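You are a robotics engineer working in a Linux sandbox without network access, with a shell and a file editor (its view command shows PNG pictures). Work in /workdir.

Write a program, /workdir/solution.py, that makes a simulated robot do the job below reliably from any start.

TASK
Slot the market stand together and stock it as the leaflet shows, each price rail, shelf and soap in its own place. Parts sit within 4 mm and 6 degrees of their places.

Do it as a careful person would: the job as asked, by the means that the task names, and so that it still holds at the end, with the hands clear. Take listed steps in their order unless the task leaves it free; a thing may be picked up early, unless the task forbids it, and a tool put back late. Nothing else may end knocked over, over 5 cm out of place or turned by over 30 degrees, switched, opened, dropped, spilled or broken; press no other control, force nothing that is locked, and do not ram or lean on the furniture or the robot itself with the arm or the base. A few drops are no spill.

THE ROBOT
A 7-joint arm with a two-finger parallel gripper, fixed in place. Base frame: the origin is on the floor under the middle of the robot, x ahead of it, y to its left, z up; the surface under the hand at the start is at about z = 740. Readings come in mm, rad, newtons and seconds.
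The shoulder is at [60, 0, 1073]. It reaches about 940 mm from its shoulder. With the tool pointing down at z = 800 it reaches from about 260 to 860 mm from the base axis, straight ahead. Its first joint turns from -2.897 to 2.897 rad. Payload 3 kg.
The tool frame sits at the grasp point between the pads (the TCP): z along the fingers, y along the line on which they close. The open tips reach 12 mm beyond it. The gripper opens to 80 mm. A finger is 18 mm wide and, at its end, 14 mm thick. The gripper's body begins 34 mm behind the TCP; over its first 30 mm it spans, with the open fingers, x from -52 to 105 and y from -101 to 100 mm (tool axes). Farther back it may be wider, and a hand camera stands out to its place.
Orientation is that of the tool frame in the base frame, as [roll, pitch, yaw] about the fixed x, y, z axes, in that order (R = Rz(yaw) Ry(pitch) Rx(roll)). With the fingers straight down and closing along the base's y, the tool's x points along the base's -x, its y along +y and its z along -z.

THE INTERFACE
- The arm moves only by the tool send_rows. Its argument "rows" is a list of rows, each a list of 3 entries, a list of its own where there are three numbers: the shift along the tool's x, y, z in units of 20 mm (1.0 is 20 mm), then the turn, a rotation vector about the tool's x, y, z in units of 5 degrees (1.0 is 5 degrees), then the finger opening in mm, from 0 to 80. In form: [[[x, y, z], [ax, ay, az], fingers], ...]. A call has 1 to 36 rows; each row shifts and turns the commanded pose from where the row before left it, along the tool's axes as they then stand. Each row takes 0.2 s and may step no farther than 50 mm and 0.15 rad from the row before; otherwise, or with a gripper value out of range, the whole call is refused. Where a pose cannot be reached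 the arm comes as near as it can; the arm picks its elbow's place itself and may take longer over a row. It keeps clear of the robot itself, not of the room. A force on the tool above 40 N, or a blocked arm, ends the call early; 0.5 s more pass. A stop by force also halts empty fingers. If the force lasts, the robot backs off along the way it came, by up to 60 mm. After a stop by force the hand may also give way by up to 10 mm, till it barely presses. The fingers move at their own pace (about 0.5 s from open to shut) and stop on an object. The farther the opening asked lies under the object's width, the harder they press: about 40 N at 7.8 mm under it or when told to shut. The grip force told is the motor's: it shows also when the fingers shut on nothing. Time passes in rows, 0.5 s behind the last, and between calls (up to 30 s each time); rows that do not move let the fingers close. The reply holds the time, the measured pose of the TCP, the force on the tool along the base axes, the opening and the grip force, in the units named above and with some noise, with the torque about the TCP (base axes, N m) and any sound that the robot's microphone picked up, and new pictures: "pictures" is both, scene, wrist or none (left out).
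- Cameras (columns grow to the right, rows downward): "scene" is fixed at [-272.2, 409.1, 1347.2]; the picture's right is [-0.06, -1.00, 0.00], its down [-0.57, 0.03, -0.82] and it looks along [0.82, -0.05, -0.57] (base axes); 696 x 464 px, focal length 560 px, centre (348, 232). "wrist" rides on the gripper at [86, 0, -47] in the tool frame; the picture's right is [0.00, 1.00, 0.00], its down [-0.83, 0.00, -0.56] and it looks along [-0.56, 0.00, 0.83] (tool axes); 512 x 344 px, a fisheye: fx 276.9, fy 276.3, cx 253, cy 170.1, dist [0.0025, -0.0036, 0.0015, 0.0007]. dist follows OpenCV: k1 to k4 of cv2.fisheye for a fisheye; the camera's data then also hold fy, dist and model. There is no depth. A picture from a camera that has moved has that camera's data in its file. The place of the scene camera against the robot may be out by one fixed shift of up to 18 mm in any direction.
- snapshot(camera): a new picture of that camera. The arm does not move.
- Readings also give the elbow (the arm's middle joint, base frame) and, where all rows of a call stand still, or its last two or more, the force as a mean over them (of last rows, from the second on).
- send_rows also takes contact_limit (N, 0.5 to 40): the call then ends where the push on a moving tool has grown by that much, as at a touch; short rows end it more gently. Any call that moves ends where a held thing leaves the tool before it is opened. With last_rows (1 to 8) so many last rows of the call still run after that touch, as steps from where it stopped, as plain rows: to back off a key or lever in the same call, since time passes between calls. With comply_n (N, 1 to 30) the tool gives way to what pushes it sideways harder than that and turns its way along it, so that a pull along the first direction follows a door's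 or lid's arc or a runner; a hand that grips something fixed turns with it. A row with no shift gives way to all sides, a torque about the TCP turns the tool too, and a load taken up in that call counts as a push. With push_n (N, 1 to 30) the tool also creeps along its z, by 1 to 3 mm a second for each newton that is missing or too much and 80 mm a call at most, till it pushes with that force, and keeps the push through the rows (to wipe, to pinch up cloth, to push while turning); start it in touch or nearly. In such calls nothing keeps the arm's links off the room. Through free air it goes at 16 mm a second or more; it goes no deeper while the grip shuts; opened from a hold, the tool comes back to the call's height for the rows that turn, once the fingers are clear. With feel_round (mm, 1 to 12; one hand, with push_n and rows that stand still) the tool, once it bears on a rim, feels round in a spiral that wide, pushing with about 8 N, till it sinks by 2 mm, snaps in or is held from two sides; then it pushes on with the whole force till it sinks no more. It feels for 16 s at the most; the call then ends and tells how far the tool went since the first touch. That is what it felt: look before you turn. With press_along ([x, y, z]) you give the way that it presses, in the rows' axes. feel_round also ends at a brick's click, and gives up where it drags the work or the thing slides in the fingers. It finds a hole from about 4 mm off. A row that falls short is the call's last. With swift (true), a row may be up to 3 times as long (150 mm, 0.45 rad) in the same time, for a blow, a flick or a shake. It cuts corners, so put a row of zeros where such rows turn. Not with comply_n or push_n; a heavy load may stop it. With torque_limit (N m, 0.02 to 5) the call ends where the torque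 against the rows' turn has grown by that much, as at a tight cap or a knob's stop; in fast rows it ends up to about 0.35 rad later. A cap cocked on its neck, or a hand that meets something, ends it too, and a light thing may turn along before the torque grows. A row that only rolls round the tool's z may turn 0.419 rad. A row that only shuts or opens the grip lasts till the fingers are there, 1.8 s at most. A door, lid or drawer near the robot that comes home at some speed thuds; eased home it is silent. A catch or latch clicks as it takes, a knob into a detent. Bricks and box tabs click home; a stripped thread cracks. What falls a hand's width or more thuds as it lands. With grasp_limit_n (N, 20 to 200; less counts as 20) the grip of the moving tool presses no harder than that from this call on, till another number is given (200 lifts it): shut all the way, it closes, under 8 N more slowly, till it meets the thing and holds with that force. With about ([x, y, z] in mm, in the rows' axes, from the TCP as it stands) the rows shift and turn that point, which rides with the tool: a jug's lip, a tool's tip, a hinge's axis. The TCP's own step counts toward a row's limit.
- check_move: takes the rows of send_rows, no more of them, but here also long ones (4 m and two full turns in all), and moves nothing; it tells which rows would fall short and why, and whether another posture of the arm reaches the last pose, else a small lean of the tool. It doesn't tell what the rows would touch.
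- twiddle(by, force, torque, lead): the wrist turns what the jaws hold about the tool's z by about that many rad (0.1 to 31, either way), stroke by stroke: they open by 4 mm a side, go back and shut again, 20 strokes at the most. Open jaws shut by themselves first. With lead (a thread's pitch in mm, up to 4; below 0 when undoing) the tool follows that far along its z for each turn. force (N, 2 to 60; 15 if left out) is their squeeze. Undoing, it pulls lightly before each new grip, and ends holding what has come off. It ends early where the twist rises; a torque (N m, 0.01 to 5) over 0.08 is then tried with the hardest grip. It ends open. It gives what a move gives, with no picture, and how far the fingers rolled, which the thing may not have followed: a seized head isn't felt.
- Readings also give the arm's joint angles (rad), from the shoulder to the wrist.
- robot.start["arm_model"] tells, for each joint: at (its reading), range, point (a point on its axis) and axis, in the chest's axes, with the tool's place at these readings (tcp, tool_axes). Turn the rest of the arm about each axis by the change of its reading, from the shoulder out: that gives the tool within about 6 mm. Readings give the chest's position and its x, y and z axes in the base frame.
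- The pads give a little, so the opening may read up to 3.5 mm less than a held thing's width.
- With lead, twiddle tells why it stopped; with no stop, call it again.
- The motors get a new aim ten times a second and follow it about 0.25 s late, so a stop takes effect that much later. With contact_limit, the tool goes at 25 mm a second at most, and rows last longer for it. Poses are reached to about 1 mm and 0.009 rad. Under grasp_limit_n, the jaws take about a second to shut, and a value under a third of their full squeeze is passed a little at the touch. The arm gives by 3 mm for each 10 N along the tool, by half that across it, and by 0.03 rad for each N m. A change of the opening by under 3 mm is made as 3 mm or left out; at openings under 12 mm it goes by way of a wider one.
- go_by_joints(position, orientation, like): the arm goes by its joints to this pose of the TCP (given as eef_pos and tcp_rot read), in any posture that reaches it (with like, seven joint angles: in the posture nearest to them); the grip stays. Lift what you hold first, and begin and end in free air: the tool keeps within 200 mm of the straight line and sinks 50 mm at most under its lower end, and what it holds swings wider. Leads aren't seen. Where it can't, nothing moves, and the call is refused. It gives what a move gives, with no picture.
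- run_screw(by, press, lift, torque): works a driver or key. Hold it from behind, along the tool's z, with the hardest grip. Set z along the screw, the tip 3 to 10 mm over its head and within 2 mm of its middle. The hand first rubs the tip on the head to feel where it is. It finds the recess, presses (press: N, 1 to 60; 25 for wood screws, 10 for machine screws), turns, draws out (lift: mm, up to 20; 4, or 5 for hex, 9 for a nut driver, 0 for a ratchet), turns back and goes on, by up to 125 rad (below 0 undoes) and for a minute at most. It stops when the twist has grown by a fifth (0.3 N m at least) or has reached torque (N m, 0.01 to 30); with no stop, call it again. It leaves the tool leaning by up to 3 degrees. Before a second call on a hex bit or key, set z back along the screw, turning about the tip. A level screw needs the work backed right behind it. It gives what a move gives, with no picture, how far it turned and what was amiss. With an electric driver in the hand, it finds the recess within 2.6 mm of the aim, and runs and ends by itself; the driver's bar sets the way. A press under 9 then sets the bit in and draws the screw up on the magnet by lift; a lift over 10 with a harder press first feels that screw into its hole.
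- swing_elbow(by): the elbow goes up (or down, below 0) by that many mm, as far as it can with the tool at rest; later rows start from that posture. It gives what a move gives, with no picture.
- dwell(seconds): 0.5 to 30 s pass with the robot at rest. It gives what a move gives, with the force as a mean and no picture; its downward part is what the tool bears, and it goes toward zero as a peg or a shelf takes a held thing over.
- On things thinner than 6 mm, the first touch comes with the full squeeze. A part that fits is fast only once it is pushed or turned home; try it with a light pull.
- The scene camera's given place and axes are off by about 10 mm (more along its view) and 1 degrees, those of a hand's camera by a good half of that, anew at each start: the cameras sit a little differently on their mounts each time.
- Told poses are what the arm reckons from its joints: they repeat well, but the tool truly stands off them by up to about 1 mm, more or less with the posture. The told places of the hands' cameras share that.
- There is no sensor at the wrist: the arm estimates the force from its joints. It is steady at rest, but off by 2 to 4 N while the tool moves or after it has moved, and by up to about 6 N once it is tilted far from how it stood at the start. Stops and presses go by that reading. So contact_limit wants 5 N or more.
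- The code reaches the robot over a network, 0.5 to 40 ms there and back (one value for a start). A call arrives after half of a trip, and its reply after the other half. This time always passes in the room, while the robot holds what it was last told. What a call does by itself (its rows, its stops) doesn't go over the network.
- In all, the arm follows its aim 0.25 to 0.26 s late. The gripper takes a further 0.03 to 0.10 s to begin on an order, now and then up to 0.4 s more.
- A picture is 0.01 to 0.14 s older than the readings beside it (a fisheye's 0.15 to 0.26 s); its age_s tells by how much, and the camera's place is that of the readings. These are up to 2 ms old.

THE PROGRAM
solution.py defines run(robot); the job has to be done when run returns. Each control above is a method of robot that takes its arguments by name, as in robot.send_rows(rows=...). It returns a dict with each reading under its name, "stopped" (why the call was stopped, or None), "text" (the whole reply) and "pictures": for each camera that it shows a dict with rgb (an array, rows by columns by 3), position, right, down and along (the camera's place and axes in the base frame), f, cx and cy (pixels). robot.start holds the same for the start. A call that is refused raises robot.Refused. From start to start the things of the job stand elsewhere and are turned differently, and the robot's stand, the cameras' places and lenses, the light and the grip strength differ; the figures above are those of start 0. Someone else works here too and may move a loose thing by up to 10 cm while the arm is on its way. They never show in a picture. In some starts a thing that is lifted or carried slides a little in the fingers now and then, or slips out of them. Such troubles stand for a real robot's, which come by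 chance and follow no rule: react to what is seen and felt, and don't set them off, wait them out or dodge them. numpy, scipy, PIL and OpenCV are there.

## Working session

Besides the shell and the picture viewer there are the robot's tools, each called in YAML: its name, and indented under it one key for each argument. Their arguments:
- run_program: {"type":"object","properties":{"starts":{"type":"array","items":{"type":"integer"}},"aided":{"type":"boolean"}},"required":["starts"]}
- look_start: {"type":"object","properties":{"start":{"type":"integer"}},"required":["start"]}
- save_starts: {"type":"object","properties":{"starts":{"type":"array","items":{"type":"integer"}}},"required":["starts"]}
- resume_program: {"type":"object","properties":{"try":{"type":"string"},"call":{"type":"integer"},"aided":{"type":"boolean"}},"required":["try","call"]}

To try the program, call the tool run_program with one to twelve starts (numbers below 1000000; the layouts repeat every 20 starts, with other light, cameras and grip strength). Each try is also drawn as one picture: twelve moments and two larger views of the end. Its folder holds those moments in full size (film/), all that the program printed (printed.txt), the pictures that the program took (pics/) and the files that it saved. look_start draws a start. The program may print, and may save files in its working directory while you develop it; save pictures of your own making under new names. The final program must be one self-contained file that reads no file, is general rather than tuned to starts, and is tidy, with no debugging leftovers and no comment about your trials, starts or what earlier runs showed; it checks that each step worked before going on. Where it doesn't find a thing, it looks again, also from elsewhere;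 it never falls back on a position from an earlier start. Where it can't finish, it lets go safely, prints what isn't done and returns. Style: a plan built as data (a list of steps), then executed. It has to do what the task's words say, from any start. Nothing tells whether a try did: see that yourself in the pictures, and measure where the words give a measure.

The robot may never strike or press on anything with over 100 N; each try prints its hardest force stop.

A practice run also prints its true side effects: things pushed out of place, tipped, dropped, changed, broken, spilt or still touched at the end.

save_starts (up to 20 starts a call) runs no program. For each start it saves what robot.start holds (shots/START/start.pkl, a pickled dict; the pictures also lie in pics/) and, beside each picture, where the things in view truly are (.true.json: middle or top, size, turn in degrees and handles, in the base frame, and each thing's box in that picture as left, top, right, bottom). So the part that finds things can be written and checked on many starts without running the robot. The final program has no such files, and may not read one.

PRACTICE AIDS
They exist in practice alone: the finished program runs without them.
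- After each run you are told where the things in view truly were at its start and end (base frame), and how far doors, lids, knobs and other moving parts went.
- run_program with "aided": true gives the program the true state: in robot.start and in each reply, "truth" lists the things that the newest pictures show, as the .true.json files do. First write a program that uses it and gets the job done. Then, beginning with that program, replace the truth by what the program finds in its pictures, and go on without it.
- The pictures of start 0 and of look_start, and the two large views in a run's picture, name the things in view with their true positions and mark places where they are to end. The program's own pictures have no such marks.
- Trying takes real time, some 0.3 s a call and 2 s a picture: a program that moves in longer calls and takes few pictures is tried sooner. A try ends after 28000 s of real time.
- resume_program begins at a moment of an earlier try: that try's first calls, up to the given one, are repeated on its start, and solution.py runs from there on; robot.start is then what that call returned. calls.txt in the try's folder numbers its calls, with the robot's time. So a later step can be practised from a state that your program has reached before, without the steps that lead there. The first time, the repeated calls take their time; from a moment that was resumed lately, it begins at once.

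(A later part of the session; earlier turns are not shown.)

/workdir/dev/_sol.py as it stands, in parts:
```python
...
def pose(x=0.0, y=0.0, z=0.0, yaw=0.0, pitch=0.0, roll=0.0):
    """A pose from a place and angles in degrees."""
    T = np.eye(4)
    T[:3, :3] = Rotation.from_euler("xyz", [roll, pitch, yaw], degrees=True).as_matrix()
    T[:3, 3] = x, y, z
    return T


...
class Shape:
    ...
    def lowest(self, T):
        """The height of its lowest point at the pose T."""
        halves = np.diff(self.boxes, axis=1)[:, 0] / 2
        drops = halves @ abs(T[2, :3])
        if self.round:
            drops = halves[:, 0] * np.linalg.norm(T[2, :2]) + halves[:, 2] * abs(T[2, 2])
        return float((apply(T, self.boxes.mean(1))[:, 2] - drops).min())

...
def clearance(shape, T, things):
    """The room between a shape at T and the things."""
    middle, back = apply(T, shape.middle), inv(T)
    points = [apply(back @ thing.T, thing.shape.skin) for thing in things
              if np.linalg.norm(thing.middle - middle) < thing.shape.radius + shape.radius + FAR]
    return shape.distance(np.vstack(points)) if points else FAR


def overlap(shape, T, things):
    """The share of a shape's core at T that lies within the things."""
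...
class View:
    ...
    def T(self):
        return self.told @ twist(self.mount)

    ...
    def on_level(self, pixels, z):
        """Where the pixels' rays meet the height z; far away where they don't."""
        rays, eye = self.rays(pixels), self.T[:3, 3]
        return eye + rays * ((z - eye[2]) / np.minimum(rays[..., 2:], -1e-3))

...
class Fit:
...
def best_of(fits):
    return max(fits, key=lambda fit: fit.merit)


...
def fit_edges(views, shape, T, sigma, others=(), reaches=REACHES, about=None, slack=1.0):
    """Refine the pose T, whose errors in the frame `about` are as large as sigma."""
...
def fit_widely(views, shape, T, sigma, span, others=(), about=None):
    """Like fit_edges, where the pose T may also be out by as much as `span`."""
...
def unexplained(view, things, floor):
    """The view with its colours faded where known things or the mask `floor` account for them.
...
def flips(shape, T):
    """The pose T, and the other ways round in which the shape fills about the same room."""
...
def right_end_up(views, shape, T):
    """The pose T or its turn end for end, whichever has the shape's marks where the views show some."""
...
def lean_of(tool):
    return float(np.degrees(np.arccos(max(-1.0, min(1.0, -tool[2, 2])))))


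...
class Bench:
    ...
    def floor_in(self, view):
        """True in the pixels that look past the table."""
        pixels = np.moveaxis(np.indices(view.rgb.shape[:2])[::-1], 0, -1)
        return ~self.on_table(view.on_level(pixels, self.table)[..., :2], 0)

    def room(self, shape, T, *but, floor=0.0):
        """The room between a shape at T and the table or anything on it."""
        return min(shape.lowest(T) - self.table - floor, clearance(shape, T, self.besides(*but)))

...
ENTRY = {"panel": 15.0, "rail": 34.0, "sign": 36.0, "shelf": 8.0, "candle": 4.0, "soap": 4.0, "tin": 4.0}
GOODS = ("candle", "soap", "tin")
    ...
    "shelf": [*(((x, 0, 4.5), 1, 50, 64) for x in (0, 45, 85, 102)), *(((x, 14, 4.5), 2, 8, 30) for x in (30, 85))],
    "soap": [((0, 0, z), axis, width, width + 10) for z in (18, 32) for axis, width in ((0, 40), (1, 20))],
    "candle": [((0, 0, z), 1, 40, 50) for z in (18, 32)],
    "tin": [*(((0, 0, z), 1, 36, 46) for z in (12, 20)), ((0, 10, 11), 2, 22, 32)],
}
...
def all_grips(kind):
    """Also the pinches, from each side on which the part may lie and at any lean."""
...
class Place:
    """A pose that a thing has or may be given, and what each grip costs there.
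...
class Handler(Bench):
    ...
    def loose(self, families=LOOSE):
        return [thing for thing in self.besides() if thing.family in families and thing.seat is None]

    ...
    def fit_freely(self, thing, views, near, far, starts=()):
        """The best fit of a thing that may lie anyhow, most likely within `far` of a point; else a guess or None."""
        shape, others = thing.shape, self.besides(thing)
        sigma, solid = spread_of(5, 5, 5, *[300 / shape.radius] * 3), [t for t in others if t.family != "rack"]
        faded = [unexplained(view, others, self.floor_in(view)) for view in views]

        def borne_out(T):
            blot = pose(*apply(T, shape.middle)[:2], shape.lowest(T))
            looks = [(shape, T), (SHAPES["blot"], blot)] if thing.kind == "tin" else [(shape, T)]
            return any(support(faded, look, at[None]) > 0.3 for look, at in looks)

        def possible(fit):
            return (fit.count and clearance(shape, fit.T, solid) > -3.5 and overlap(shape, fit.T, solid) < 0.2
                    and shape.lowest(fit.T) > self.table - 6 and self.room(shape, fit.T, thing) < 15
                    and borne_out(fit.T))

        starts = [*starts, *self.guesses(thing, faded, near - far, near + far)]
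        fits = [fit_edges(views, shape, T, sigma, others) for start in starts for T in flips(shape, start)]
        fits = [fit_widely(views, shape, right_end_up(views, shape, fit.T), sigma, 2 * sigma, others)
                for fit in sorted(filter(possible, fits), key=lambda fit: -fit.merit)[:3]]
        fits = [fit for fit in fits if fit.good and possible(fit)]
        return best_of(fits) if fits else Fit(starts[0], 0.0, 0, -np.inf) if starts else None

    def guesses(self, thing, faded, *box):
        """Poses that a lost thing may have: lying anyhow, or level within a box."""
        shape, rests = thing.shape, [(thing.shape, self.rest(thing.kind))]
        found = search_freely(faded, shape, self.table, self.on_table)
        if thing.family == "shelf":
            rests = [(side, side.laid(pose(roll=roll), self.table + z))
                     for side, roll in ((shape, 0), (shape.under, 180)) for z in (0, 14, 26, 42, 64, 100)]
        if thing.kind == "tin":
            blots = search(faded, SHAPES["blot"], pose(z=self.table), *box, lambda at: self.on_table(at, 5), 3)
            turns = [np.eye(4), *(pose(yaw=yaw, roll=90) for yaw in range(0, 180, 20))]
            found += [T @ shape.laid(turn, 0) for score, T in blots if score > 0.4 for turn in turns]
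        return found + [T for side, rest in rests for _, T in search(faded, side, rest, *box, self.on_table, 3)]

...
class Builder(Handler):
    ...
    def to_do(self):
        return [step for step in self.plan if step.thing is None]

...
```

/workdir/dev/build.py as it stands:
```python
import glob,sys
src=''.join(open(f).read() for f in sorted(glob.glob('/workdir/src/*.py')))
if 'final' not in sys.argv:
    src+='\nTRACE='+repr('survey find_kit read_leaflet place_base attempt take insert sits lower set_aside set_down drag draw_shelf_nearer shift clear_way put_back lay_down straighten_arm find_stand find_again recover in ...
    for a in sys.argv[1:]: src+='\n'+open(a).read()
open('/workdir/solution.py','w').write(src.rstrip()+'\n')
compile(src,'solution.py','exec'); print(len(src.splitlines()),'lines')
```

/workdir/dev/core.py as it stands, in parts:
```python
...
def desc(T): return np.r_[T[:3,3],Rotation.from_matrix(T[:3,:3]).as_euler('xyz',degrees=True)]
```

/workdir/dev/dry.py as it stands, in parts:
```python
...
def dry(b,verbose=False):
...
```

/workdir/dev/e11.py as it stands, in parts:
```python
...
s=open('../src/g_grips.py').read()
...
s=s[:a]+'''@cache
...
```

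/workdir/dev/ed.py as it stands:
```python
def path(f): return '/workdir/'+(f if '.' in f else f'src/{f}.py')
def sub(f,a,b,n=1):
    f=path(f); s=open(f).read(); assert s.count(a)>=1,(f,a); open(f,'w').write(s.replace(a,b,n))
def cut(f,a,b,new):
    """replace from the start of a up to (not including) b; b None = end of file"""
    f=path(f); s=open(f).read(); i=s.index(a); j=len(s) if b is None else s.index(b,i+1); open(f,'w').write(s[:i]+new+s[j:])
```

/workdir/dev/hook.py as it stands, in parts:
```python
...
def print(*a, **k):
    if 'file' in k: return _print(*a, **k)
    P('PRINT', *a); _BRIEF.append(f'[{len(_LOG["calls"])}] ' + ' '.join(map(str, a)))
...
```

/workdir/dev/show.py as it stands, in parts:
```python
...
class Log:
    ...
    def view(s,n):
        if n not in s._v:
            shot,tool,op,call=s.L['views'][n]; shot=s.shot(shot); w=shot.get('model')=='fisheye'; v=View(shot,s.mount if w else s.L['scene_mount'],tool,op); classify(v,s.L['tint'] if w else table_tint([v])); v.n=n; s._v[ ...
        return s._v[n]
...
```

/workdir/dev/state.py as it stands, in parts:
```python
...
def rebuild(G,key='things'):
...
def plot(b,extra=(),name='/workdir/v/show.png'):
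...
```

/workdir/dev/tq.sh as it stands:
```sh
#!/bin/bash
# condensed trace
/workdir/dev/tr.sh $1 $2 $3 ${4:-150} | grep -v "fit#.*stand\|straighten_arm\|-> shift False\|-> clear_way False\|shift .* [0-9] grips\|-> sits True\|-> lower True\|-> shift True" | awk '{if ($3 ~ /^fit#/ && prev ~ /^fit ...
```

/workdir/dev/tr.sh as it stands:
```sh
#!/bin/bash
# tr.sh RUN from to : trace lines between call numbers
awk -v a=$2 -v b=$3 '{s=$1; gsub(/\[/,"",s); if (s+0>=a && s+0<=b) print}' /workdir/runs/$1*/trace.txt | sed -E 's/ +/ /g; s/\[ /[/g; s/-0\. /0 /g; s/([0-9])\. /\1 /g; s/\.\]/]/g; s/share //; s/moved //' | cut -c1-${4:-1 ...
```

```bash
cd /workdir/dev && cat > e35.py <<'E'
from ed import *
# lost things
cut('h_hand','''        def possible(fit):''','''    def guesses(''','''        def possible(fit):
            return (fit.count and clearance(shape, fit.T, firm) > -6 and overlap(shape, fit.T, solid) < 0.2
                    and shape.lowest(fit.T) > self.table - 6 and self.room(shape, fit.T, thing) < 15
                    and (fit.share > 0.85 and fit.count > 300 or borne_out(fit.T)))

        def best_three(fits):
            return sorted(fits, key=lambda fit: -fit.merit)[:3]

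        starts = [*starts, *self.guesses(thing, faded, near - far, near + far)]
        fits = [fit_edges(views, shape, T, sigma, others) for start in starts for T in flips(shape, start)]
        fits += [fit_edges(views, shape, fit.T @ pose(slide), sigma, others)
                 for fit in best_three(fits) if shape.high[0] > 100 for slide in (-80, -60, -40, -20, 20, 40, 60, 80)]
        fits = [fit_widely(views, shape, right_end_up(views, shape, fit.T), sigma, 2 * sigma, others)
                for fit in best_three(filter(possible, fits))]
        fits = [fit for fit in fits if fit.good and possible(fit)]
        return best_of(fits) if fits else Fit(starts[0], 0.0, 0, -np.inf) if starts else None

''')
sub('h_hand','''        faded = [unexplained(view, others, self.floor_in(view)) for view in views]
''','''        firm = [t for t in solid if t.family not in GOODS]
        faded = [unexplained(view, others, self.floor_in(view)) for view in views]
''')
E
python e35.py && python build.py && cat > t79.py <<'E'
from t60 import *
G=Log('026_start111')
for i,f in enumerate(G.L['fits']):
    if f['name']=='candle shelf' and len(f['views'])>=3: print(i,f['views'],desc(f['T']).round())
E
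python t79.py; python t60.py 026_start114:56 026_start114:59
```

```text
2383 lines
70 [177, 178, 179, 180, 181, 182] [377. 568. 854.  44.  66.  93.]
71 [192, 193, 194, 195, 196, 197] [376. 598. 842.  -1.  62.  75.]
72 [192, 193, 194, 195, 196, 197] [ 376.  598.  842.    1.  -62. -105.]
73 [207, 208, 209, 210, 211, 212] [ 376.  599.  842.    1.  -62. -105.]
74 [207, 208, 209, 210, 211, 212] [ 376.  599.  842.    1.  -62. -105.]
026_start114 56 soap shelf [59, 60, 61] old [358. 534. 783.  -5. -12. -30.] new [307. 561. 774.  -5. -17. -32.] 0.90 794 sup 0.77  15.1s
026_start114 59 soap shelf [62, 63, 64] old [258. 592. 757.  -6. -17. -32.] new [307. 561. 775.   5.  16. 148.] 0.89 785 sup 0.73  15.3s
```

```bash
cd /workdir/dev && cat > t79.py <<'E'
from t60 import *
G=Log('026_start111'); b=rebuild(G); th=next(t for t in b.things if t.kind=='candle shelf')
print([(t.kind,desc(t.T).round()[:3]) for t in b.things if t.family!='rack'])
for ids in ([66,67,68],[69,70,71],[72,73,74,75,76,77],[78,79,80],[81,82,83]):
    views=[G.view(i) for i in ids]; t0=time.time()
    near=views[1].on_level(np.array([256.,172]),b.table+20)[:2]
    fit=b.fit_freely(th,views,near,200 if len(views)==3 else 600)
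    print(ids,fit and (desc(fit.T).round(),round(fit.share,2),fit.count),round(time.time()-t0),flush=True)
E
python t79.py; bash tq.sh 026_start111 200 300 150 | head -60
```

```text
[('base', array([497., 524., 740.])), ('panel', array([577., 576., 745.])), ('panel', array([416., 472., 745.])), ('sign', array([798., 444., 856.])), ('tin rail', array([541., 456., 762.])), ('soap rail', array([512., 500., 802.])), ('candle rail', array([484., 544., 842.])), ('candle shelf', array([419., 604.,   0.])), ('soap shelf', array([504., 513., 836.])), ('tin shelf', array([532., 470., 796.])), ('green soap', array([318., 389., 740.])), ('pink soap', array([347., 318., 740.])), ('blue soap', array([219., 486., 740.])), ('candle', array([439., 305., 740.])), ('candle', array([390., 352., 740.])), ('tin', array([126., 669., 740.])), ('tin', array([144., 522., 740.])), ('tin', array([199., 574., 740.])), ('leaflet', array([657., 708., 786.]))]
[66, 67, 68] (array([389., 562., 875., -91.,  39., 126.]), 0.0, 0) 11
[69, 70, 71] (array([384., 574., 855., 136., -66., -87.]), 0.88, 493) 12
[72, 73, 74, 75, 76, 77] (array([377., 568., 853., -44., -66., -87.]), 0.93, 555) 27
[78, 79, 80] (array([ 387.,  562.,  885., -111.,   48.,  138.]), 0.0, 0) 11
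[81, 82, 83] (array([389., 563., 877.,  97., -47., -57.]), 0.0, 0) 11
[201  grip (0, 200) -> 5.9 24.2 F [1.2, -1.5, -0.8]
[202  insert soap rail [0 -29 62 0 0 180]
[206  fit#31 soap rail HELD [v37,v38] 0.81 n 263 [-0.7 0.2 0.3 0 -0.2 0.1]
[207  feel free end-goal [0.3 0.3 0.2] F [0.7, -1.1, -1.0]
[210  fit#33 soap rail HELD [v39,v40] 0.79 n 256 [0.1 0.1 0.2 0 0.2 -0.1]
[210  lower [512 499 802.5 0 0 -146.9] 34.0
[215  feel TOUCH end-goal [-0.6 0.7 3.5] F [0.1, -0.6, 0.5]
[225  sits soap rail [v41]
[225  attempt candle rail
[225  take candle rail 5.2 grip[-37 0 24 0 0 0] [549.1 178.2 744 0 0 124.4]->[484.2 542.9 842.2 0 0 32.9]
[230  fit#37 candle rail [v42] 0.77 n 110 [-0.7 1.4 0.2 0 -0.1 -0.1]
[233  fit#38 candle rail [v42,v43] 0.76 n 199 [0.1 0 0.2 0 0 0 ]
[235  feel free end-goal [-0.1 0.7 0.2] F [0.4, -0.8, 1.5]
[241  grip (0, 200) -> 5.9 24.1 F [1.0, -2.4, 2.1]
[242  insert candle rail [0 23 102 0 0 0]
[246  fit#39 candle rail HELD [v44,v45] 0.68 n 227 [-0.6 0.3 0.2 0 0.6 0 ]
[247  feel free end-goal [1.1 0.2 0.4] F [0.0, -0.6, 1.2]
[250  fit#44 candle rail HELD [v46,v47] 0.75 n 251 [0.1 0.3 0.5 0.1 -0.3 0.2]
[250  lower [483.4 543.2 842.6 -0.1 -0.1 33 ] 34.0
[255  feel free end-goal [1.4 0.8 3.3] F [-0.2, -2.9, 7.2]
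[265  sits candle rail [v48]
[265  attempt tin shelf
[265  take tin shelf 8.9 grip[0 -21 18 0 0 180] [322.1 723.7 754.7 0 0 -47.3]->[532 469.2 796.2 0 0 33 ]
[270  fit#51 tin shelf [v49] 1.00 n 291 [-0.5 -0.7 0 0 0 -0.1]
[273  fit#52 tin shelf [v49,v50] 1.00 n 545 [-0.2 -0.2 0 0.1 0 0 ]
[275  feel free end-goal [-0.6 0.4 0.9] F [-0.1, -0.1, 1.0]
[281  grip (0, 200) -> 6.2 24.0 F [-0.3, -2.3, 0.2]
[282  insert tin shelf [0 -65 56 0 0 0]
[286  fit#53 tin shelf HELD [v51,v52] 0.90 n 286 [0.9 0.2 1.7 -2.5 -0.2 0.3]
[287  feel free end-goal [-0.1 0.7 -0.6] F [-0.8, -1.7, -0.2]
[290  fit#55 tin shelf HELD [v53,v54] 0.91 n 292 [0.2 0 -0.3 -0.1 0.2 0 ]
[290  lower [532.2 468.3 796.2 0 0 32.9] 8.0
[295  feel TOUCH end-goal [0.1 0.8 4.4] F [1.4, -0.4, 1.8]<sys>:0: UserWarning: Gimbal lock detected. Setting third angle to zero since it is not possible to uniquely determine all angles.
```

```bash
cd /workdir/dev; (python t60.py > /tmp/new60.txt 2>&1 &) ; sleep 5; cat > e36.py <<'E'
from ed import *
# more pinches
sub('g_grips','''    "soap": [((0, 0, z), axis, width, width + 10) for z in (18, 32) for axis, width in ((0, 40), (1, 20))],
    "candle": [((0, 0, z), 1, 40, 50) for z in (18, 32)],
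''','''    "soap": [*(((0, 0, z), axis, width, width + 10) for z in (18, 32) for axis, width in ((0, 40), (1, 20))),
             ((0, 0, 23), 2, 46, 56)],
    "candle": [*(((0, 0, z), 1, 40, 50) for z in (18, 32)), ((0, 10, 21.75), 2, 43.5, 54)],
''')
E
python e36.py; sed -n 1,200p ../src/b_shapes.py
```

```text
# ---------------------------------------------------------------- the parts' shapes

GROOVE_X = 96.0                       # the side panels stand this far from the middle
GROOVE_FLOOR, RACK_FLOOR = 5.0, 4.0
RISERS = (-90.0, -38.0, 14.0)         # where each step of a panel begins ...
TREADS = (51.0, 91.0, 131.0)          # ... and how high it is
POST_Y, POST_TOP, POST_SLOT_Y, POST_SLOT_FLOOR = 66.0, 191.0, 78.0, 171.0
SLOT_AT, TAB_AT, TAB_HEIGHT, CHAMFER = 9.0, 25.0, 8.0, 1.2
RAIL_HEIGHT, SIGN_HEIGHT, SIGN_NOTCH = 34.0, 80.0, 16.0
SHELF_THICK, POCKET_RIM, POCKET_FLOOR = 9.0, 8.2, 4.4
POCKETS = {"tin": (-60.0, 0.0, 60.0), "soap": (-60.0, 0.0, 60.0), "candle": (-42.0, 42.0)}
PANEL_PITCH = 52.0                    # in their rack
FAR = 30.0                            # clearances count up to this
PLAN_SCALE = 0.342                    # of the leaflet's view from above
NO_EDGES = np.zeros((0, 6, 3))


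@dataclass(eq=False)
class Shape:
    """Boxes that fill a thing, points on its edges and coloured points on its faces.

    An edge row holds the point, the edge's direction, the normals of the two faces that
    meet there and a vector across each of these faces.
    """
    boxes: np.ndarray
    edges: np.ndarray
    paint: list = field(default_factory=list)
    round: bool = False
    colour: str = None                # beside every edge, if there is one such
    variants: tuple = ()              # shapes with other edges, where the light decides which ones show
    under: "Shape" = None             # what shows from below or when it lies on its rim, if that is something else
    marks: np.ndarray = None          # rows of a point that marks its top end, and plain points beside that

    def __post_init__(self):
        self.boxes = np.array(self.boxes, float).reshape(-1, 2, 3)
        self.low, self.high = self.boxes[:, 0].min(0), self.boxes[:, 1].max(0)
        self.middle = (self.low + self.high) / 2
        self.radius = float(np.linalg.norm(self.high - self.middle))

    @cached_property
    def skin(self):
        points = np.vstack([box_skin(*box, max(5.0, self.radius / 30)) for box in self.boxes])
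        if self.round:
            points[:, :2] = unit(points[:, :2]) * abs(points[:, :2]).max(1, keepdims=True)
        return np.vstack([points, self.boxes.mean(1)])

    def shown_in(self, view, T):
        lying = self.round and abs(T[2, 2]) < 0.5
        return self.under if self.under and (lying or apply(inv(T), view.T[:3, 3])[2] < 0) else self

    def distance(self, points):
        """How near the nearest of the points comes; below zero if it is inside."""
        near = np.ascontiguousarray(points.T)
        near = near[:, (abs(near - self.middle[:, None]) < (self.high - self.middle + FAR)[:, None]).all(0)]
        if self.round:
            near = np.array([np.hypot(*near[:2]), 0 * near[0], near[2]])
        low, high = self.boxes.transpose(1, 2, 0)[..., None]
        out = np.array([np.maximum(a - p, p - b) for p, a, b in zip(near, low, high)])
        deepest = out.max(0).min(initial=FAR)
        return float(deepest if deepest <= 0 else np.sqrt((np.maximum(out, 0) ** 2).sum(0).min(initial=FAR ** 2)))

    def lowest(self, T):
        """The height of its lowest point at the pose T."""
        halves = np.diff(self.boxes, axis=1)[:, 0] / 2
        drops = halves @ abs(T[2, :3])
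        if self.round:
            drops = halves[:, 0] * np.linalg.norm(T[2, :2]) + halves[:, 2] * abs(T[2, 2])
        return float((apply(T, self.boxes.mean(1))[:, 2] - drops).min())

    def laid(self, turn, z):
        """The pose with that turn in which its middle is over the origin and its lowest point at the height z."""
        T = shifted(turn, -apply(turn, self.middle))
        return raised(T, z - self.lowest(T))


def lattice(low, high, step):
    axes = [np.linspace(a, b, int(np.ceil((b - a) / step)) + 1) for a, b in zip(low, high)]
    return np.stack(np.meshgrid(*axes, indexing="ij"), -1).reshape(-1, len(axes))


def box_skin(low, high, step=9.0):
    points = lattice(low, high, step)
    return points[((points == low) | (points == high)).any(1)]


def edge(a, b, normals, across, margin=1.5, least=4):
    length = np.linalg.norm(b - a)
    margin = min(margin, length / 2)
    count = 1 if length < 3 else max(least, int(length / 3))
    at = margin + (length - 2 * margin) * (np.arange(count) + 0.5) / count
    along = (b - a) / length
    return [[a + s * along, along, *normals, *across] for s in at]


def prism(outline, axis, low, high, smooth=False, hole=False, least=4):
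    """Edges of an anticlockwise outline drawn out along an axis; of a hole, those round its floor."""
    others = [i for i in range(3) if i != axis]
    up = np.eye(3)[axis]
    corners = np.zeros((len(outline), 3))
    corners[:, others] = outline
    sides = np.roll(corners, -1, 0) - corners
    normals = np.zeros_like(sides)
    normals[:, others] = unit(sides[:, others[::-1]] * [1, -1]) * (-1 if hole else 1)
    depth, rows = (high - low) * up, []
    for i, (a, side, n) in enumerate(zip(corners, sides, normals)):
        if hole:
            rows += edge(a + high * up, a + side + high * up, (up, n), (0 * n, 0 * n))
            rows += edge(a + low * up, a + side + low * up, (n, n), (8 * n, 8 * n))
            continue
        rows += edge(a + high * up, a + side + high * up, (up, n), (-8 * n, -depth))
        rows += edge(a + low * up, a + side + low * up, (-up, n), (-8 * n, depth))
        flat = smooth or n @ normals[i - 1] > 0.9
        across = (0 * side, 0 * side) if flat else (side, -sides[i - 1])
        rows += edge(a + low * up, a + high * up, (n, normals[i - 1]), across, 1.0, least)
    return np.array(rows)


def chamfered(outline, sizes):
    """The outline with each corner cut off by its size."""
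    outline = np.array(outline, float)
    before, after = unit(np.roll(outline, 1, 0) - outline), unit(np.roll(outline, -1, 0) - outline)
    return np.array([point for corner, size, *sides in zip(outline, sizes, before, after)
                     for point in ([corner + size * side for side in sides] if size else [corner])])


def oblong(x, y, width, depth):
    return np.array([[-1, -1], [1, -1], [1, 1], [-1, 1]]) * [width / 2, depth / 2] + [x, y]


def circle(x, radius, count=56):
    angles = 2 * np.pi * np.arange(count) / count
    return np.c_[x + radius * np.cos(angles), radius * np.sin(angles)]


def level(outline, z):
    return np.c_[outline, np.full(len(outline), z)]


def base_shape():
    top = lattice((-116, -94, 20), (116, 94, 20), 22)
    ends = np.vstack([lattice((x, -84, 20), (x, 84, 20), 14) for x in (-GROOVE_X, GROOVE_X)])
    around = box_skin(np.array([-130.0, -108, 0]), np.array([130.0, 108, 40]), 20)
    around = around[(around[:, 2] == 20)] * [1, 1, 0.5]
    paint = [("walnut", top[abs(abs(top[:, 0]) - GROOVE_X) > 8], 1.0), ("dark", ends, 0.3),
             ("table", around, 0.7)]
    return Shape([(-122, -100, 0), (122, 100, 20)], prism(oblong(0, 0, 244, 200), 2, 0, 20), paint)


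def panel_shape():
    top, boxes = [], []
    for y, z in zip(RISERS, TREADS):
        slot, tab, floor = y + SLOT_AT, y + TAB_AT, z - RAIL_HEIGHT / 2
        top += [(y, z), (slot - 3.3, z), (slot - 3.3, floor), (slot + 3.3, floor), (slot + 3.3, z),
                (tab - 8, z), (tab - 8, z + TAB_HEIGHT), (tab + 8, z + TAB_HEIGHT), (tab + 8, z),
                (y + 52, z)]
    floor = POST_SLOT_FLOOR
    top += [(POST_Y, POST_TOP), (74.7, POST_TOP), (74.7, floor), (81.3, floor), (81.3, POST_TOP),
            (90, POST_TOP)]
    for (y0, z0), (y1, _) in zip(top, top[1:]):
        if y1 > y0:
            boxes.append([(-3, y0, 0), (3, y1, z0)])
    inside = np.vstack([lattice((0, a[1] + 2, b[2] - 3), (0, b[1] - 2, b[2] - 3), 8) for a, b in boxes]
                       + [lattice((0, y, 26), (0, y, z), 16)
                          for y, z in ((-87, 45), (-35, 85), (17, 125), (69, 185), (87, 185))])
    beside = np.vstack([lattice((0, y + 8, z + 22), (0, y + 40, z + 22), 10)
                        for y, z in zip(RISERS, TREADS)] + [lattice((0, 98, 30), (0, 98, 190), 16)])
    leads = CHAMFER * np.array([0, 1, 0, 0, 1, 0, 1, 1, 0, 0] * 3 + [0, 1, 0, 0, 1, 0, 0, 0])
    edges = prism(chamfered([*top, (90, 0), (-90, 0)], leads)[::-1], 0, -3, 3)
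    return Shape(boxes, edges, [("birch", inside, 1.0), ("birch", beside, -0.3)], colour="birch")


def plate_shape(colour, height, notch, arch=0.0):
    """A price rail or the sign: a plate along x with two notches in its lower edge."""
    foot = [(-112, 0)]
    for x in (-GROOVE_X, GROOVE_X):
        foot += [(x - 3.3, 0), (x - 3.3, notch), (x + 3.3, notch), (x + 3.3, 0)]
    xs = 112 * np.cos(np.linspace(0, np.pi, 13 if arch else 2))
    zs = height - arch * (1 - np.sqrt(1 - (xs / 112) ** 2))
    boxes = [[(x1, -3, 0), (x0, 3, min(z0, z1))] for x0, x1, z0, z1 in zip(xs, xs[1:], zs, zs[1:])]
    edges = prism(np.array(foot + [(112, 0)] + list(zip(xs, zs))), 1, -3, 3, least=12)
    brow = height - arch - 2
    inside = lattice((-109, 0, brow), (109, 0, brow), 6)
    if arch:
        inside = np.vstack([inside, lattice((-50, 0, height - 5), (50, 0, height - 5), 10)])
    beyond = np.array([(s * x, 0, brow) for s in (-1, 1) for x in (116, 120, 124)])
    return Shape(boxes, edges, [(colour, inside, 1.0), (colour, beyond, -0.2)], colour=colour)


def shelf_shape(ware):
    """Its walnut top shows no edge against its own walnut sides, but they do against the birch below."""
    pockets = [oblong(x, 0, 41.7, 21.6) if ware == "soap" else circle(x, 18.6 if ware == "tin" else 20.5)
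               for x in POCKETS[ware]]
    outer = prism(oblong(0, 0, 230, 50), 2, 0, SHELF_THICK)
    upper, lower = outer[:, 2, 2] > 0.5, outer[:, 2, 2] < -0.5
    seam = outer[upper].copy()
    seam[:, 0, 2], seam[:, 2], seam[:, 4], seam[:, 5] = POCKET_FLOOR, seam[:, 3], 4 * UP, -5 * UP
    outer[upper, 4:], outer[lower, 5] = 0, 5 * UP
    edges = [outer, seam, *(prism(p, 2, POCKET_FLOOR, POCKET_RIM, hole=True) for p in pockets)]
    top = lattice((-111, -22, SHELF_THICK), (111, 22, SHELF_THICK), 7.5)
    inward = np.max([[cv2.pointPolygonTest(p.astype(np.float32), (x, y), True) for x, y, _ in top]
```

```bash
cd /workdir/dev && sleep 200; cat /tmp/new60.txt; python build.py; cat > t80.py <<'E'
from t60 import *
from dry import dry
for run in sys.argv[1:]:
    G=Log(run); b=rebuild(G); b.missing=[]; b.slots=[]
    print(run,[(s.kind) for s in b.to_do()], [(t.kind,desc(t.T).round()) for t in b.loose(ENTRY)])
    for t in b.loose(ENTRY): t.level=bool(abs(t.T[2,:3]).max()>0.999)
    t0=time.time(); print(dry(b),round(time.time()-t0),flush=True)
E
python t80.py 026_start108 026_start109
```

```text
021_start59 58 soap shelf [61, 62, 63] old [509. 198. 803. 178. -23. 124.] new [561. 611. 823.  -0.  45.   3.] 0.94 570 sup 0.40  14.5s
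021_start59 64 soap shelf [67, 68, 69, 70, 71, 72] old [263. 712. 737.   3.  -1. 138.] new [561. 611. 822.  -0.  45.   3.] 0.87 538 sup 0.40  28.1s
021_start59 72 soap shelf [78, 79, 80] old [488. 479. 789.  -1.  -1. 139.] new [541. 622. 820.   1.  43.   4.] 0.00 0 sup 0.26  11.1s
021_start64 59 soap shelf [64, 65, 66] old [258. 564. 764. 178.  -0. 130.] new [258. 564. 764. 178.  -0. 130.] 1.00 328 sup 0.67  12.9s
021_start64 79 soap shelf [88, 89, 90] old [562.  93. 754.   1.   0. -51.] new [562.  93. 754.   0.   0. -51.] 0.89 843 sup 0.74  14.3s
021_start64 96 candle shelf [104, 105, 106] old [292. 177. 814. -82. -21. 131.] new [ 520.   66.  763. -177.    7.  -46.] 0.00 0 sup 0.40  10.7s
021_start64 105 candle shelf [113, 114, 115] old [ 517.   23.  757. -171.    2.  -57.] new [ 517.   23.  757. -169.    2.  -57.] 1.00 308 sup 0.72  11.5s
017_start49 47 tin shelf [51, 52, 53] old [296. 580. 757.   1.   2. 134.] new [296. 580. 757.   1.   2. 134.] 0.99 1053 sup 0.78  13.1s
017_start53 55 soap shelf [58, 59, 60] old [386. 718. 754.   1.  -0. 136.] new [386. 718. 754.   1.  -0. 136.] 1.00 932 sup 0.79  12.9s
017_start57 56 soap shelf [59, 60, 61] old [261. 761. 754.   1.  -0. 136.] new [261. 761. 754.   1.  -0. 136.] 0.97 892 sup 0.86  13.6s
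015_start47 58 soap shelf [61, 62, 63] old [412. 650. 760.   6.   9.  90.] new [412. 650. 760.  -6.  -8. -90.] 0.94 805 sup 0.69  13.4s
014_start44 54 tin shelf [59, 60, 61] old [259. 562. 759. -14.   0. -44.] new [259. 562. 759.  14.  -0. 136.] 0.91 985 sup 0.90  15.2s
014_start46 47 tin shelf [51, 52, 53] old [360. 526. 754.  -1.   0. -39.] new [360. 526. 754.   1.  -0. 141.] 1.00 1078 sup 0.89  13.9s
015_start51 56 soap shelf [60, 61, 62] old [363. 763. 755.  -2.  -0. -45.] new [363. 763. 755.   2.   0. 135.] 1.00 934 sup 0.82  14.1s
2384 lines
026_start108 ['candle', 'green soap', 'pink soap', 'blue soap', 'tin', 'tin', 'tin'] [('green soap', array([359., 303., 741.,   0.,  -0., -44.])), ('pink soap', array([232., 485., 741.,   0.,   0.,  13.])), ('blue soap', array([319., 358., 741.,   0.,   0., -30.])), ('candle', array([ 401.,  493.,  825.,   85.,   48., -137.])), ('tin', array([169., 555., 741.,   0.,   0.,  -0.])), ('tin', array([436., 746., 741.,   0.,   0.,  -0.])), ('tin', array([ 67., 621., 741.,   0.,   0.,   0.]))]
['ASIDE candle(16,L18,r600)[ 336.  431.  761.   90.   -0. -100.]', 'ASIDE candle(32,L15,r512)[435. 316. 746.   0.  15. 120.]', 'cca27', 'gso40', 'pso40', 'bso40', 'tti20', 'tti20', 'tti20'] 207
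Still running in the background as job /tmp/bash_jobs.1000/0594bc8d8c18 (pid 28995).
```

```bash
sleep 120; cat /tmp/bash_jobs.1000/0594bc8d8c18/stdout | tail -3; cd /workdir; sed -n 200,356p src/b_shapes.py
```

```text
2384 lines
026_start108 ['candle', 'green soap', 'pink soap', 'blue soap', 'tin', 'tin', 'tin'] [('green soap', array([359., 303., 741.,   0.,  -0., -44.])), ('pink soap', array([232., 485., 741.,   0.,   0.,  13.])), ('blue soap', array([319., 358., 741.,   0.,   0., -30.])), ('candle', array([ 401.,  493.,  825.,   85.,   48., -137.])), ('tin', array([169., 555., 741.,   0.,   0.,  -0.])), ('tin', array([436., 746., 741.,   0.,   0.,  -0.])), ('tin', array([ 67., 621., 741.,   0.,   0.,   0.]))]
['ASIDE candle(16,L18,r600)[ 336.  431.  761.   90.   -0. -100.]', 'ASIDE candle(32,L15,r512)[435. 316. 746.   0.  15. 120.]', 'cca27', 'gso40', 'pso40', 'bso40', 'tti20', 'tti20', 'tti20'] 207
    inward = np.max([[cv2.pointPolygonTest(p.astype(np.float32), (x, y), True) for x, y, _ in top]
                     for p in pockets], 0)
    paint = [("walnut", top[inward < -2], 0.6), ("birch", top[inward > 3] - 2 * UP, 0.6),
             ("birch", top[inward < -2], -0.6)]
    half = pockets[0][:, 1].max()
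    xs = [-115, *(f(p[:, 0]) for p in pockets for f in (min, max)), 115]
    boxes = [[(-115, -25, 0), (115, 25, POCKET_FLOOR)]]
    boxes += [[(-115, y0, 0), (115, y1, POCKET_RIM)] for y0, y1 in ((-25, -half), (half, 25))]
    boxes += [[(x0, -25, 0), (x1, 25, POCKET_RIM)] for x0, x1 in zip(xs[::2], xs[1::2])]
    plain = [("birch", top * [1, 1, 0], 1.0), ("birch", prism(oblong(0, 0, 242, 62), 2, 0, 1)[:, 0], -0.5)]
    return Shape(boxes, np.vstack(edges), paint, under=Shape(boxes, outer[lower], plain, colour="birch"))


def soap_shape(colour):
    inside = lattice((-18, -8, 4), (18, 8, 45), 12)
    beside = level(circle(0, 1, 16) * [29, 17], 46)
    scallops = np.array([[(x, y, 44.0), (x, y, 38.5)] for x in range(-16, 17, 8) for y in (-10, 10)])
    return Shape([(-20, -10, 0), (20, 10, 46)], prism(oblong(0, 0, 39.1, 19.2), 2, 1.6, 45.7),
                 [(colour, inside, 1.2), (colour, beside, -0.3)], colour=colour, marks=scallops)


def candle_shape():
    """The outer or the inner edge of its bevelled top shows, as the light falls."""
    box, variants = [(-20, -20, 0), (20, 20, 43.5)], []
    for radius, z in ((20.0, 42.6), (18.8, 43.8)):
        edges = prism(circle(0, 19.8), 2, 2.3, 43.2, smooth=True)
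        edges[edges[:, 2, 2] > 0.5, 0] = level(np.roll(circle(0, radius, 112), -1, 0)[::2], z)
        variants.append(Shape(box, edges, colour="lilac"))
    inside = np.vstack([level(circle(0, r, 12), z) for r, z in ((18, 5), (18, 24), (18, 43), (8, 43))])
    wick = np.array([[(0, 0, z), *level(circle(0, 3, 6), z)] for z in range(46, 51)])
    return Shape(box, variants[0].edges, [("lilac", inside, 1.2), ("lilac", level(circle(0, 26, 16), 43), -0.3)],
                 True, "lilac", tuple(variants), marks=wick)


def disc(radius, z):
    """The edge round a flat patch of colour that faces up."""
    edges = prism(circle(0, radius), 2, 0, z, smooth=True)
    edges = edges[edges[:, 2, 2] > 0.5]
    edges[:, 3], edges[:, 4:] = UP, 6 * edges[:, 3:4]
    return edges


def tin_shape():
    """Its metal mirrors what is round it; so the label shows, or the lid in a glare, and at times the body."""
    box, label = [(-18, -18, 0), (18, 18, 22.5)], disc(16.05, 22.7)
    body = prism(circle(0, 17.6), 2, 0.8, 21.1, smooth=True)
    inside = np.vstack([level(circle(0, r, 14), 22) for r in (14, 11, 6)])
    variants = (Shape(box, label, colour="label"), Shape(box, disc(17.7, 21.6), colour="label"),
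                Shape(box, np.vstack([label, body[body[:, 2, 2] < 0.5]])))
    return Shape(box, label, [("label", inside, 1.2), ("label", level(circle(0, 23, 16), 22), -1.0)],
                 True, "label", variants, Shape(box, np.vstack([label, body])), inside[:, None] + UP / 2)


def blot_shape():
    """Anything of a tin's size on the bare table."""
    inside, around = np.vstack([level(circle(0, r, 8), 16) for r in (5, 11)]), level(circle(0, 36, 16), 8)
    return Shape([(-18, -18, 0), (18, 18, 22)], NO_EDGES, [("known", inside, -1.0), ("known", around, 1.0)], True)


def leaflet_shape():
    """The board, about the middle of its view from above, which lies in the x-y plane."""
    rim = oblong(0, 0, 244 * PLAN_SCALE, 200 * PLAN_SCALE)
    ring = np.vstack([np.linspace(a, b, 8) for a, b in zip(rim, np.roll(rim, 1, 0))])
    edges = prism(rim, 2, -1, 0)
    edges = edges[edges[:, 2, 2] > 0.5]
    edges[:, 3], edges[:, 4:] = UP, 6 * edges[:, 3:4]
    dots = PLAN_SCALE * np.array([(x, y + TAB_AT, 0) for x in (-54, -48, 48, 54) for y in RISERS])
    paint = [("ink", level(0.9 * ring, 0), 0.4), ("paper", level(1.14 * ring, 0), 0.4), ("ware", dots, 0.4)]
    return Shape([(-315, -50, -8), (113, 300, -0.5)], edges, paint)


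def edges_at(edges, T):
    return edges @ T[:3, :3].T + np.outer(np.eye(6)[0], T[:3, 3])


def joined(pieces):
    """One shape from pairs of a shape and its pose, all square to each other."""
    boxes, edges, paint = [], [], []
    for shape, T in pieces:
        boxes.append(np.sort(apply(T, shape.boxes), axis=1))
        edges.append(edges_at(shape.edges, T))
        paint += [(colour, apply(T, points), weight / len(pieces)) for colour, points, weight in shape.paint]
    return Shape(np.vstack(boxes), np.vstack(edges), paint)


def panel_pair_shape():
    """Both panels, as they stand in their rack."""
    shape = joined([(panel_shape(), pose(x, 0, RACK_FLOOR)) for x in (-PANEL_PITCH / 2, PANEL_PITCH / 2)])
    rack = [lattice((x, -94, 20), (x, 94, 20), 16) for x in (-38, 38)] + [lattice((-16, -94, 20), (16, -60, 20), 12)]
    shape.paint.append(("grey", np.vstack(rack), 0.6))
    return shape


SOAPS = ("green", "pink", "blue")
RAIL_COLOUR = {"tin": "yellow", "soap": "teal", "candle": "purple"}
SHAPES = {
    "base": base_shape(),
    "panel": panel_shape(),
    "sign": plate_shape("rose", SIGN_HEIGHT, SIGN_NOTCH, arch=20.0),
    "candle": candle_shape(),
    "tin": tin_shape(),
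    "blot": blot_shape(),
    "leaflet": leaflet_shape(),
    "panel pair": panel_pair_shape(),
    **{f"{ware} rail": plate_shape(colour, RAIL_HEIGHT, RAIL_HEIGHT / 2) for ware, colour in RAIL_COLOUR.items()},
    **{f"{ware} shelf": shelf_shape(ware) for ware in POCKETS},
    **{f"{colour} soap": soap_shape(colour) for colour in SOAPS},
}


@cache
def hand_shape(opening):
    """The gripper in the tool frame: body, cameras, wrist and fingers."""
    boxes = [[(-22, -101, -60), (22, 101, -34)], [(-32, -103, -125), (32, 103, -60)],
             [(-55, -48, -125), (-22, 48, -52)], [(68, -17, -75), (106, 17, -33)],
             [(32, -10, -125), (90, 10, -75)], [(-65, -65, -300), (65, 65, -125)]]
    for side in (-1, 1):
        for inner, outer, half, z0, z1 in ((0, 14, 9, -8, 12), (5, 20, 10, -15, -8), (8, 27, 11, -34, -15)):
            y0, y1 = sorted((side * (opening / 2 + inner), side * (opening / 2 + outer)))
            boxes.append([(-half, y0, z0), (half, y1, z1)])
    return Shape(boxes, NO_EDGES)


@dataclass(eq=False)
class Thing:
    kind: str
    shape: Shape
    T: np.ndarray
    seat: np.ndarray = None       # its pose in the base's frame, once it has been put there
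    level: bool = True            # whether its height and tilt are known from what it rests on

    @property
    def family(self):
        return self.kind.split()[-1]

    @property
    def middle(self):
        return apply(self.T, self.shape.middle)


def clearance(shape, T, things):
    """The room between a shape at T and the things."""
    middle, back = apply(T, shape.middle), inv(T)
    points = [apply(back @ thing.T, thing.shape.skin) for thing in things
              if np.linalg.norm(thing.middle - middle) < thing.shape.radius + shape.radius + FAR]
    return shape.distance(np.vstack(points)) if points else FAR


def overlap(shape, T, things):
    """The share of a shape's core at T that lies within the things."""
    core, inside = apply(T, (shape.skin + shape.middle) / 2), False
    for thing in things:
        points = apply(inv(thing.T), core)[:, None]
        inside |= ((points > thing.shape.boxes[:, 0]) & (points < thing.shape.boxes[:, 1])).all(-1).any(-1)
    return float(np.mean(inside))
```

```bash
cd /workdir/dev; cat /tmp/bash_jobs.1000/0594bc8d8c18/stdout | tail -2 | cut -c1-600; cat t73.py; ls /workdir/runs 2>/dev/null | head -3; ls /workdir
```

```text
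026_start108 ['candle', 'green soap', 'pink soap', 'blue soap', 'tin', 'tin', 'tin'] [('green soap', array([359., 303., 741.,   0.,  -0., -44.])), ('pink soap', array([232., 485., 741.,   0.,   0.,  13.])), ('blue soap', array([319., 358., 741.,   0.,   0., -30.])), ('candle', array([ 401.,  493.,  825.,   85.,   48., -137.])), ('tin', array([169., 555., 741.,   0.,   0.,  -0.])), ('tin', array([436., 746., 741.,   0.,   0.,  -0.])), ('tin', array([ 67., 621., 741.,   0.,   0.,   0.]))]
['ASIDE candle(16,L18,r600)[ 336.  431.  761.   90.   -0. -100.]', 'ASIDE candle(32,L15,r512)[435. 316. 746.   0.  15. 120.]', 'cca27', 'gso40', 'pso40', 'bso40', 'tti20', 'tti20', 'tti20'] 207
"""drops: kind, where, outcome"""
import sys,glob,re,pickle
from state import *
for d in sorted(glob.glob('/workdir/runs/02[1-9]_*')+glob.glob('/workdir/runs/03*_*')):
    try: tr=open(d+'/trace.txt').read().split('\n')
    except: continue
    for i,l in enumerate(tr):
        if 'slipped out' in l and 'PRINT' in l:
            nxt=[x for x in tr[i:i+400] if ' take ' in x][:1]
            prev=[x for x in tr[max(0,i-30):i] if '!!' in x][-1:]
            row=re.search(r'row (\d+)',prev[0]).group(1) if prev else '?'
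            call=int(re.match(r'\[\s*(\d+)',l).group(1))
            lines=open(d+'/calls.txt').read().split('\n')
            fa=[x for x in tr[i:i+60] if 'fit#' in x][:2]
            L=pickle.load(open(d+'/log.pkl','rb'))
            n=int(re.search(r'fit#(\d+)',fa[-1]).group(1)) if fa else None
            T=L['fits'][n]['T'] if fa else np.eye(4)
            print(d[-11:],call,l.split('PRINT')[1].split(':')[0],'row',row,'thud' if prev and 'thud' in prev[0] else '','found',desc(T).round(),'r',round(np.linalg.norm(T[:2,3]-SHOULDER[:2])),'| calls',len(lines))
002_start11
003_start0
004_start0
dev
pics
runs
shots
solution.py
src
start0
v
```

```bash
cd /workdir/dev; python t73.py 2>/dev/null | grep -v '^026' | cut -c1-150; tail -1 /tmp/bash_jobs.1000/0594bc8d8c18/stdout | cut -c1-700
```

```text
021_start59 350  soap shelf row 15  found [295. 680. 756.   2.  -0. -41.] r 720 | calls 733
021_start64 355  soap shelf row 6  found [258. 564. 764. 178.  -0. 130.] r 598 | calls 659
021_start67 143  tin rail row 2  found [686. 232. 745.  -0.  -0. -46.] r 667 | calls 867
021_start67 795  tin row 11  found [317. 523. 741.   6.  -1.  35.] r 583 | calls 867
022_start59 639  blue soap row 6  found [382. 390. 741.   1.   0. 167.] r 506 | calls 833
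022_start64 317  tin shelf row 4  found [267. 582. 754.   1.  -0. 136.] r 618 | calls 836
022_start68 323  soap shelf row 20  found [490. 498. 862.  49.   0. -49.] r 658 | calls 796
022_start71 95  panel row 7  found [692. 449. 745.  -0.   0. -62.] r 775 | calls 916
022_start71 742  tin row 4  found [128. 698. 759. -89.   1. 173.] r 701 | calls 916
022_start74 281  tin shelf row 5  found [366. 692. 755.   1.  -0. 131.] r 757 | calls 822
022_start75 300  tin shelf row 7  found [388. 635. 754.  -0.  -0. -42.] r 714 | calls 817
023_start85 608  pink soap row 4  found [300. 448. 740.   1.  -1. -14.] r 509 | calls 923
023_start85 730  tin row 4  found [133. 533. 742.  -2.  -4. 132.] r 538 | calls 923
023_start85 851  tin row 17  found [394. 503. 741.  -1.   5. -98.] r 604 | calls 923
024_start83 203  soap rail row 3  found [626. 198. 743.   1.  -0. -39.] r 600 | calls 945
024_start83 323  tin shelf row 10 thud found [346. 622. 758.   4.   7. 114.] r 685 | calls 945
024_start83 486  sign row 4  found [ 826.  307.  740.   -0.    0. -102.] r 825 | calls 945
024_start83 567  candle row 7  found [ 434.  334.  740.    1.   -1. -161.] r 502 | calls 945
024_start89 282  tin shelf row 3  found [266. 592. 755.   0.  -0. 134.] r 627 | calls 838
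024_start93 657  pink soap row 9  found [ 359.  458.  741.    0.    0. -148.] r 547 | calls 923
024_start98 628  pink soap row 5  found [ 600.  -16.  740.    1.   -0. -119.] r 540 | calls 865
025_start94 337  soap shelf row 9 thud found [497. 763. 751. 180.  -0. -43.] r 880 | calls 533
025_start95 307  tin shelf row ?  found [552. 414. 796.  -1.  -0. -47.] r 643 | calls 862
025_start95 708  tin row 5  found [200. 522. 741.  -0.  -4. 116.] r 541 | calls 862
025_start96 697  tin row 15  found [521. 448. 758. -87.  -5.  90.] r 643 | calls 1019
025_start97 304  candle rail row 7  found [502. 184. 753.  22.  -3. -40.] r 479 | calls 955
025_start97 384  tin shelf row 3  found [271. 757. 755.   0.   0. 137.] r 786 | calls 955
025_start97 803  tin row 6  found [ 65. 635. 743.   5.  -1.  47.] r 635 | calls 955
025_start99 352  soap shelf row 22  found [529. 511. 837.   0.  -0. 139.] r 693 | calls 826
26_start105 283  tin shelf row ?  found [319. 465. 769. -95.   0. 139.] r 532 | calls 1069
26_start105 433  tin shelf row ?  found [488. 373. 797.   1.  -0. 133.] r 567 | calls 1069
26_start105 915  tin row ?  found [289. 520. 741.   5.   0.  40.] r 568 | calls 1069
26_start106 321  soap shelf row ?  found [435. 457. 798.  15. -26. -74.] r 591 | calls 983
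26_start106 715  tin row ?  found [397. 398. 762. 177.   3.   2.] r 522 | calls 983
['ASIDE candle(16,L18,r600)[ 336.  431.  761.   90.   -0. -100.]', 'ASIDE candle(32,L15,r512)[435. 316. 746.   0.  15. 120.]', 'cca27', 'gso40', 'pso40', 'bso40', 'tti20', 'tti20', 'tti20'] 207
```

```bash
cd /workdir/dev; ps aux | grep t80 | head -2; cat > t81.py <<'E'
from t60 import *
G=Log('026_start109'); b=rebuild(G); b.missing=[]; b.slots=[]
print([(s.kind) for s in b.to_do()], [(t.kind,desc(t.T).round()) for t in b.loose(ENTRY)])
plot(b)
th=next(t for t in b.loose() if t.kind=='pink soap'); t0=time.time()
P=Place(b,th,th.T); gs=all_grips(th.kind); print(len(gs))
for g in gs:
    c,T=P.way(g)
    if c<np.inf: print(round(c),g.width,desc(g.T).round(),round(lean_of(T@g.T)))
print(time.time()-t0)
E
python t81.py
```

```text
agent    29197  0.0  0.0   4320  2652 ?        S    14:46   0:00 grep t80
['pink soap', 'blue soap', 'tin', 'tin', 'tin'] [('pink soap', array([351., 555., 761., -97.,  12., -80.])), ('blue soap', array([416., 163., 740.,   0.,   0., -77.])), ('tin', array([256., 388., 740.,   0.,  -0.,   0.])), ('tin', array([161., 391., 740.,  -0.,   0.,  -0.])), ('tin', array([145., 512., 740.,   0.,   0.,  -0.]))]
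314
7 46 [  0.   5.  23. -90.   0. 128.] 41
9 46 [  0.   6.  23. -90.   0. 135.] 34
14 46 [  0.   6.  23. -90.   0. 150.] 19
7 46 [  0.  -5.  23. -90.   0. -52.] 41
9 46 [  0.  -6.  23. -90.   0. -45.] 34
14 46 [  0.  -6.  23. -90.   0. -30.] 19
0.6430313587188721
```

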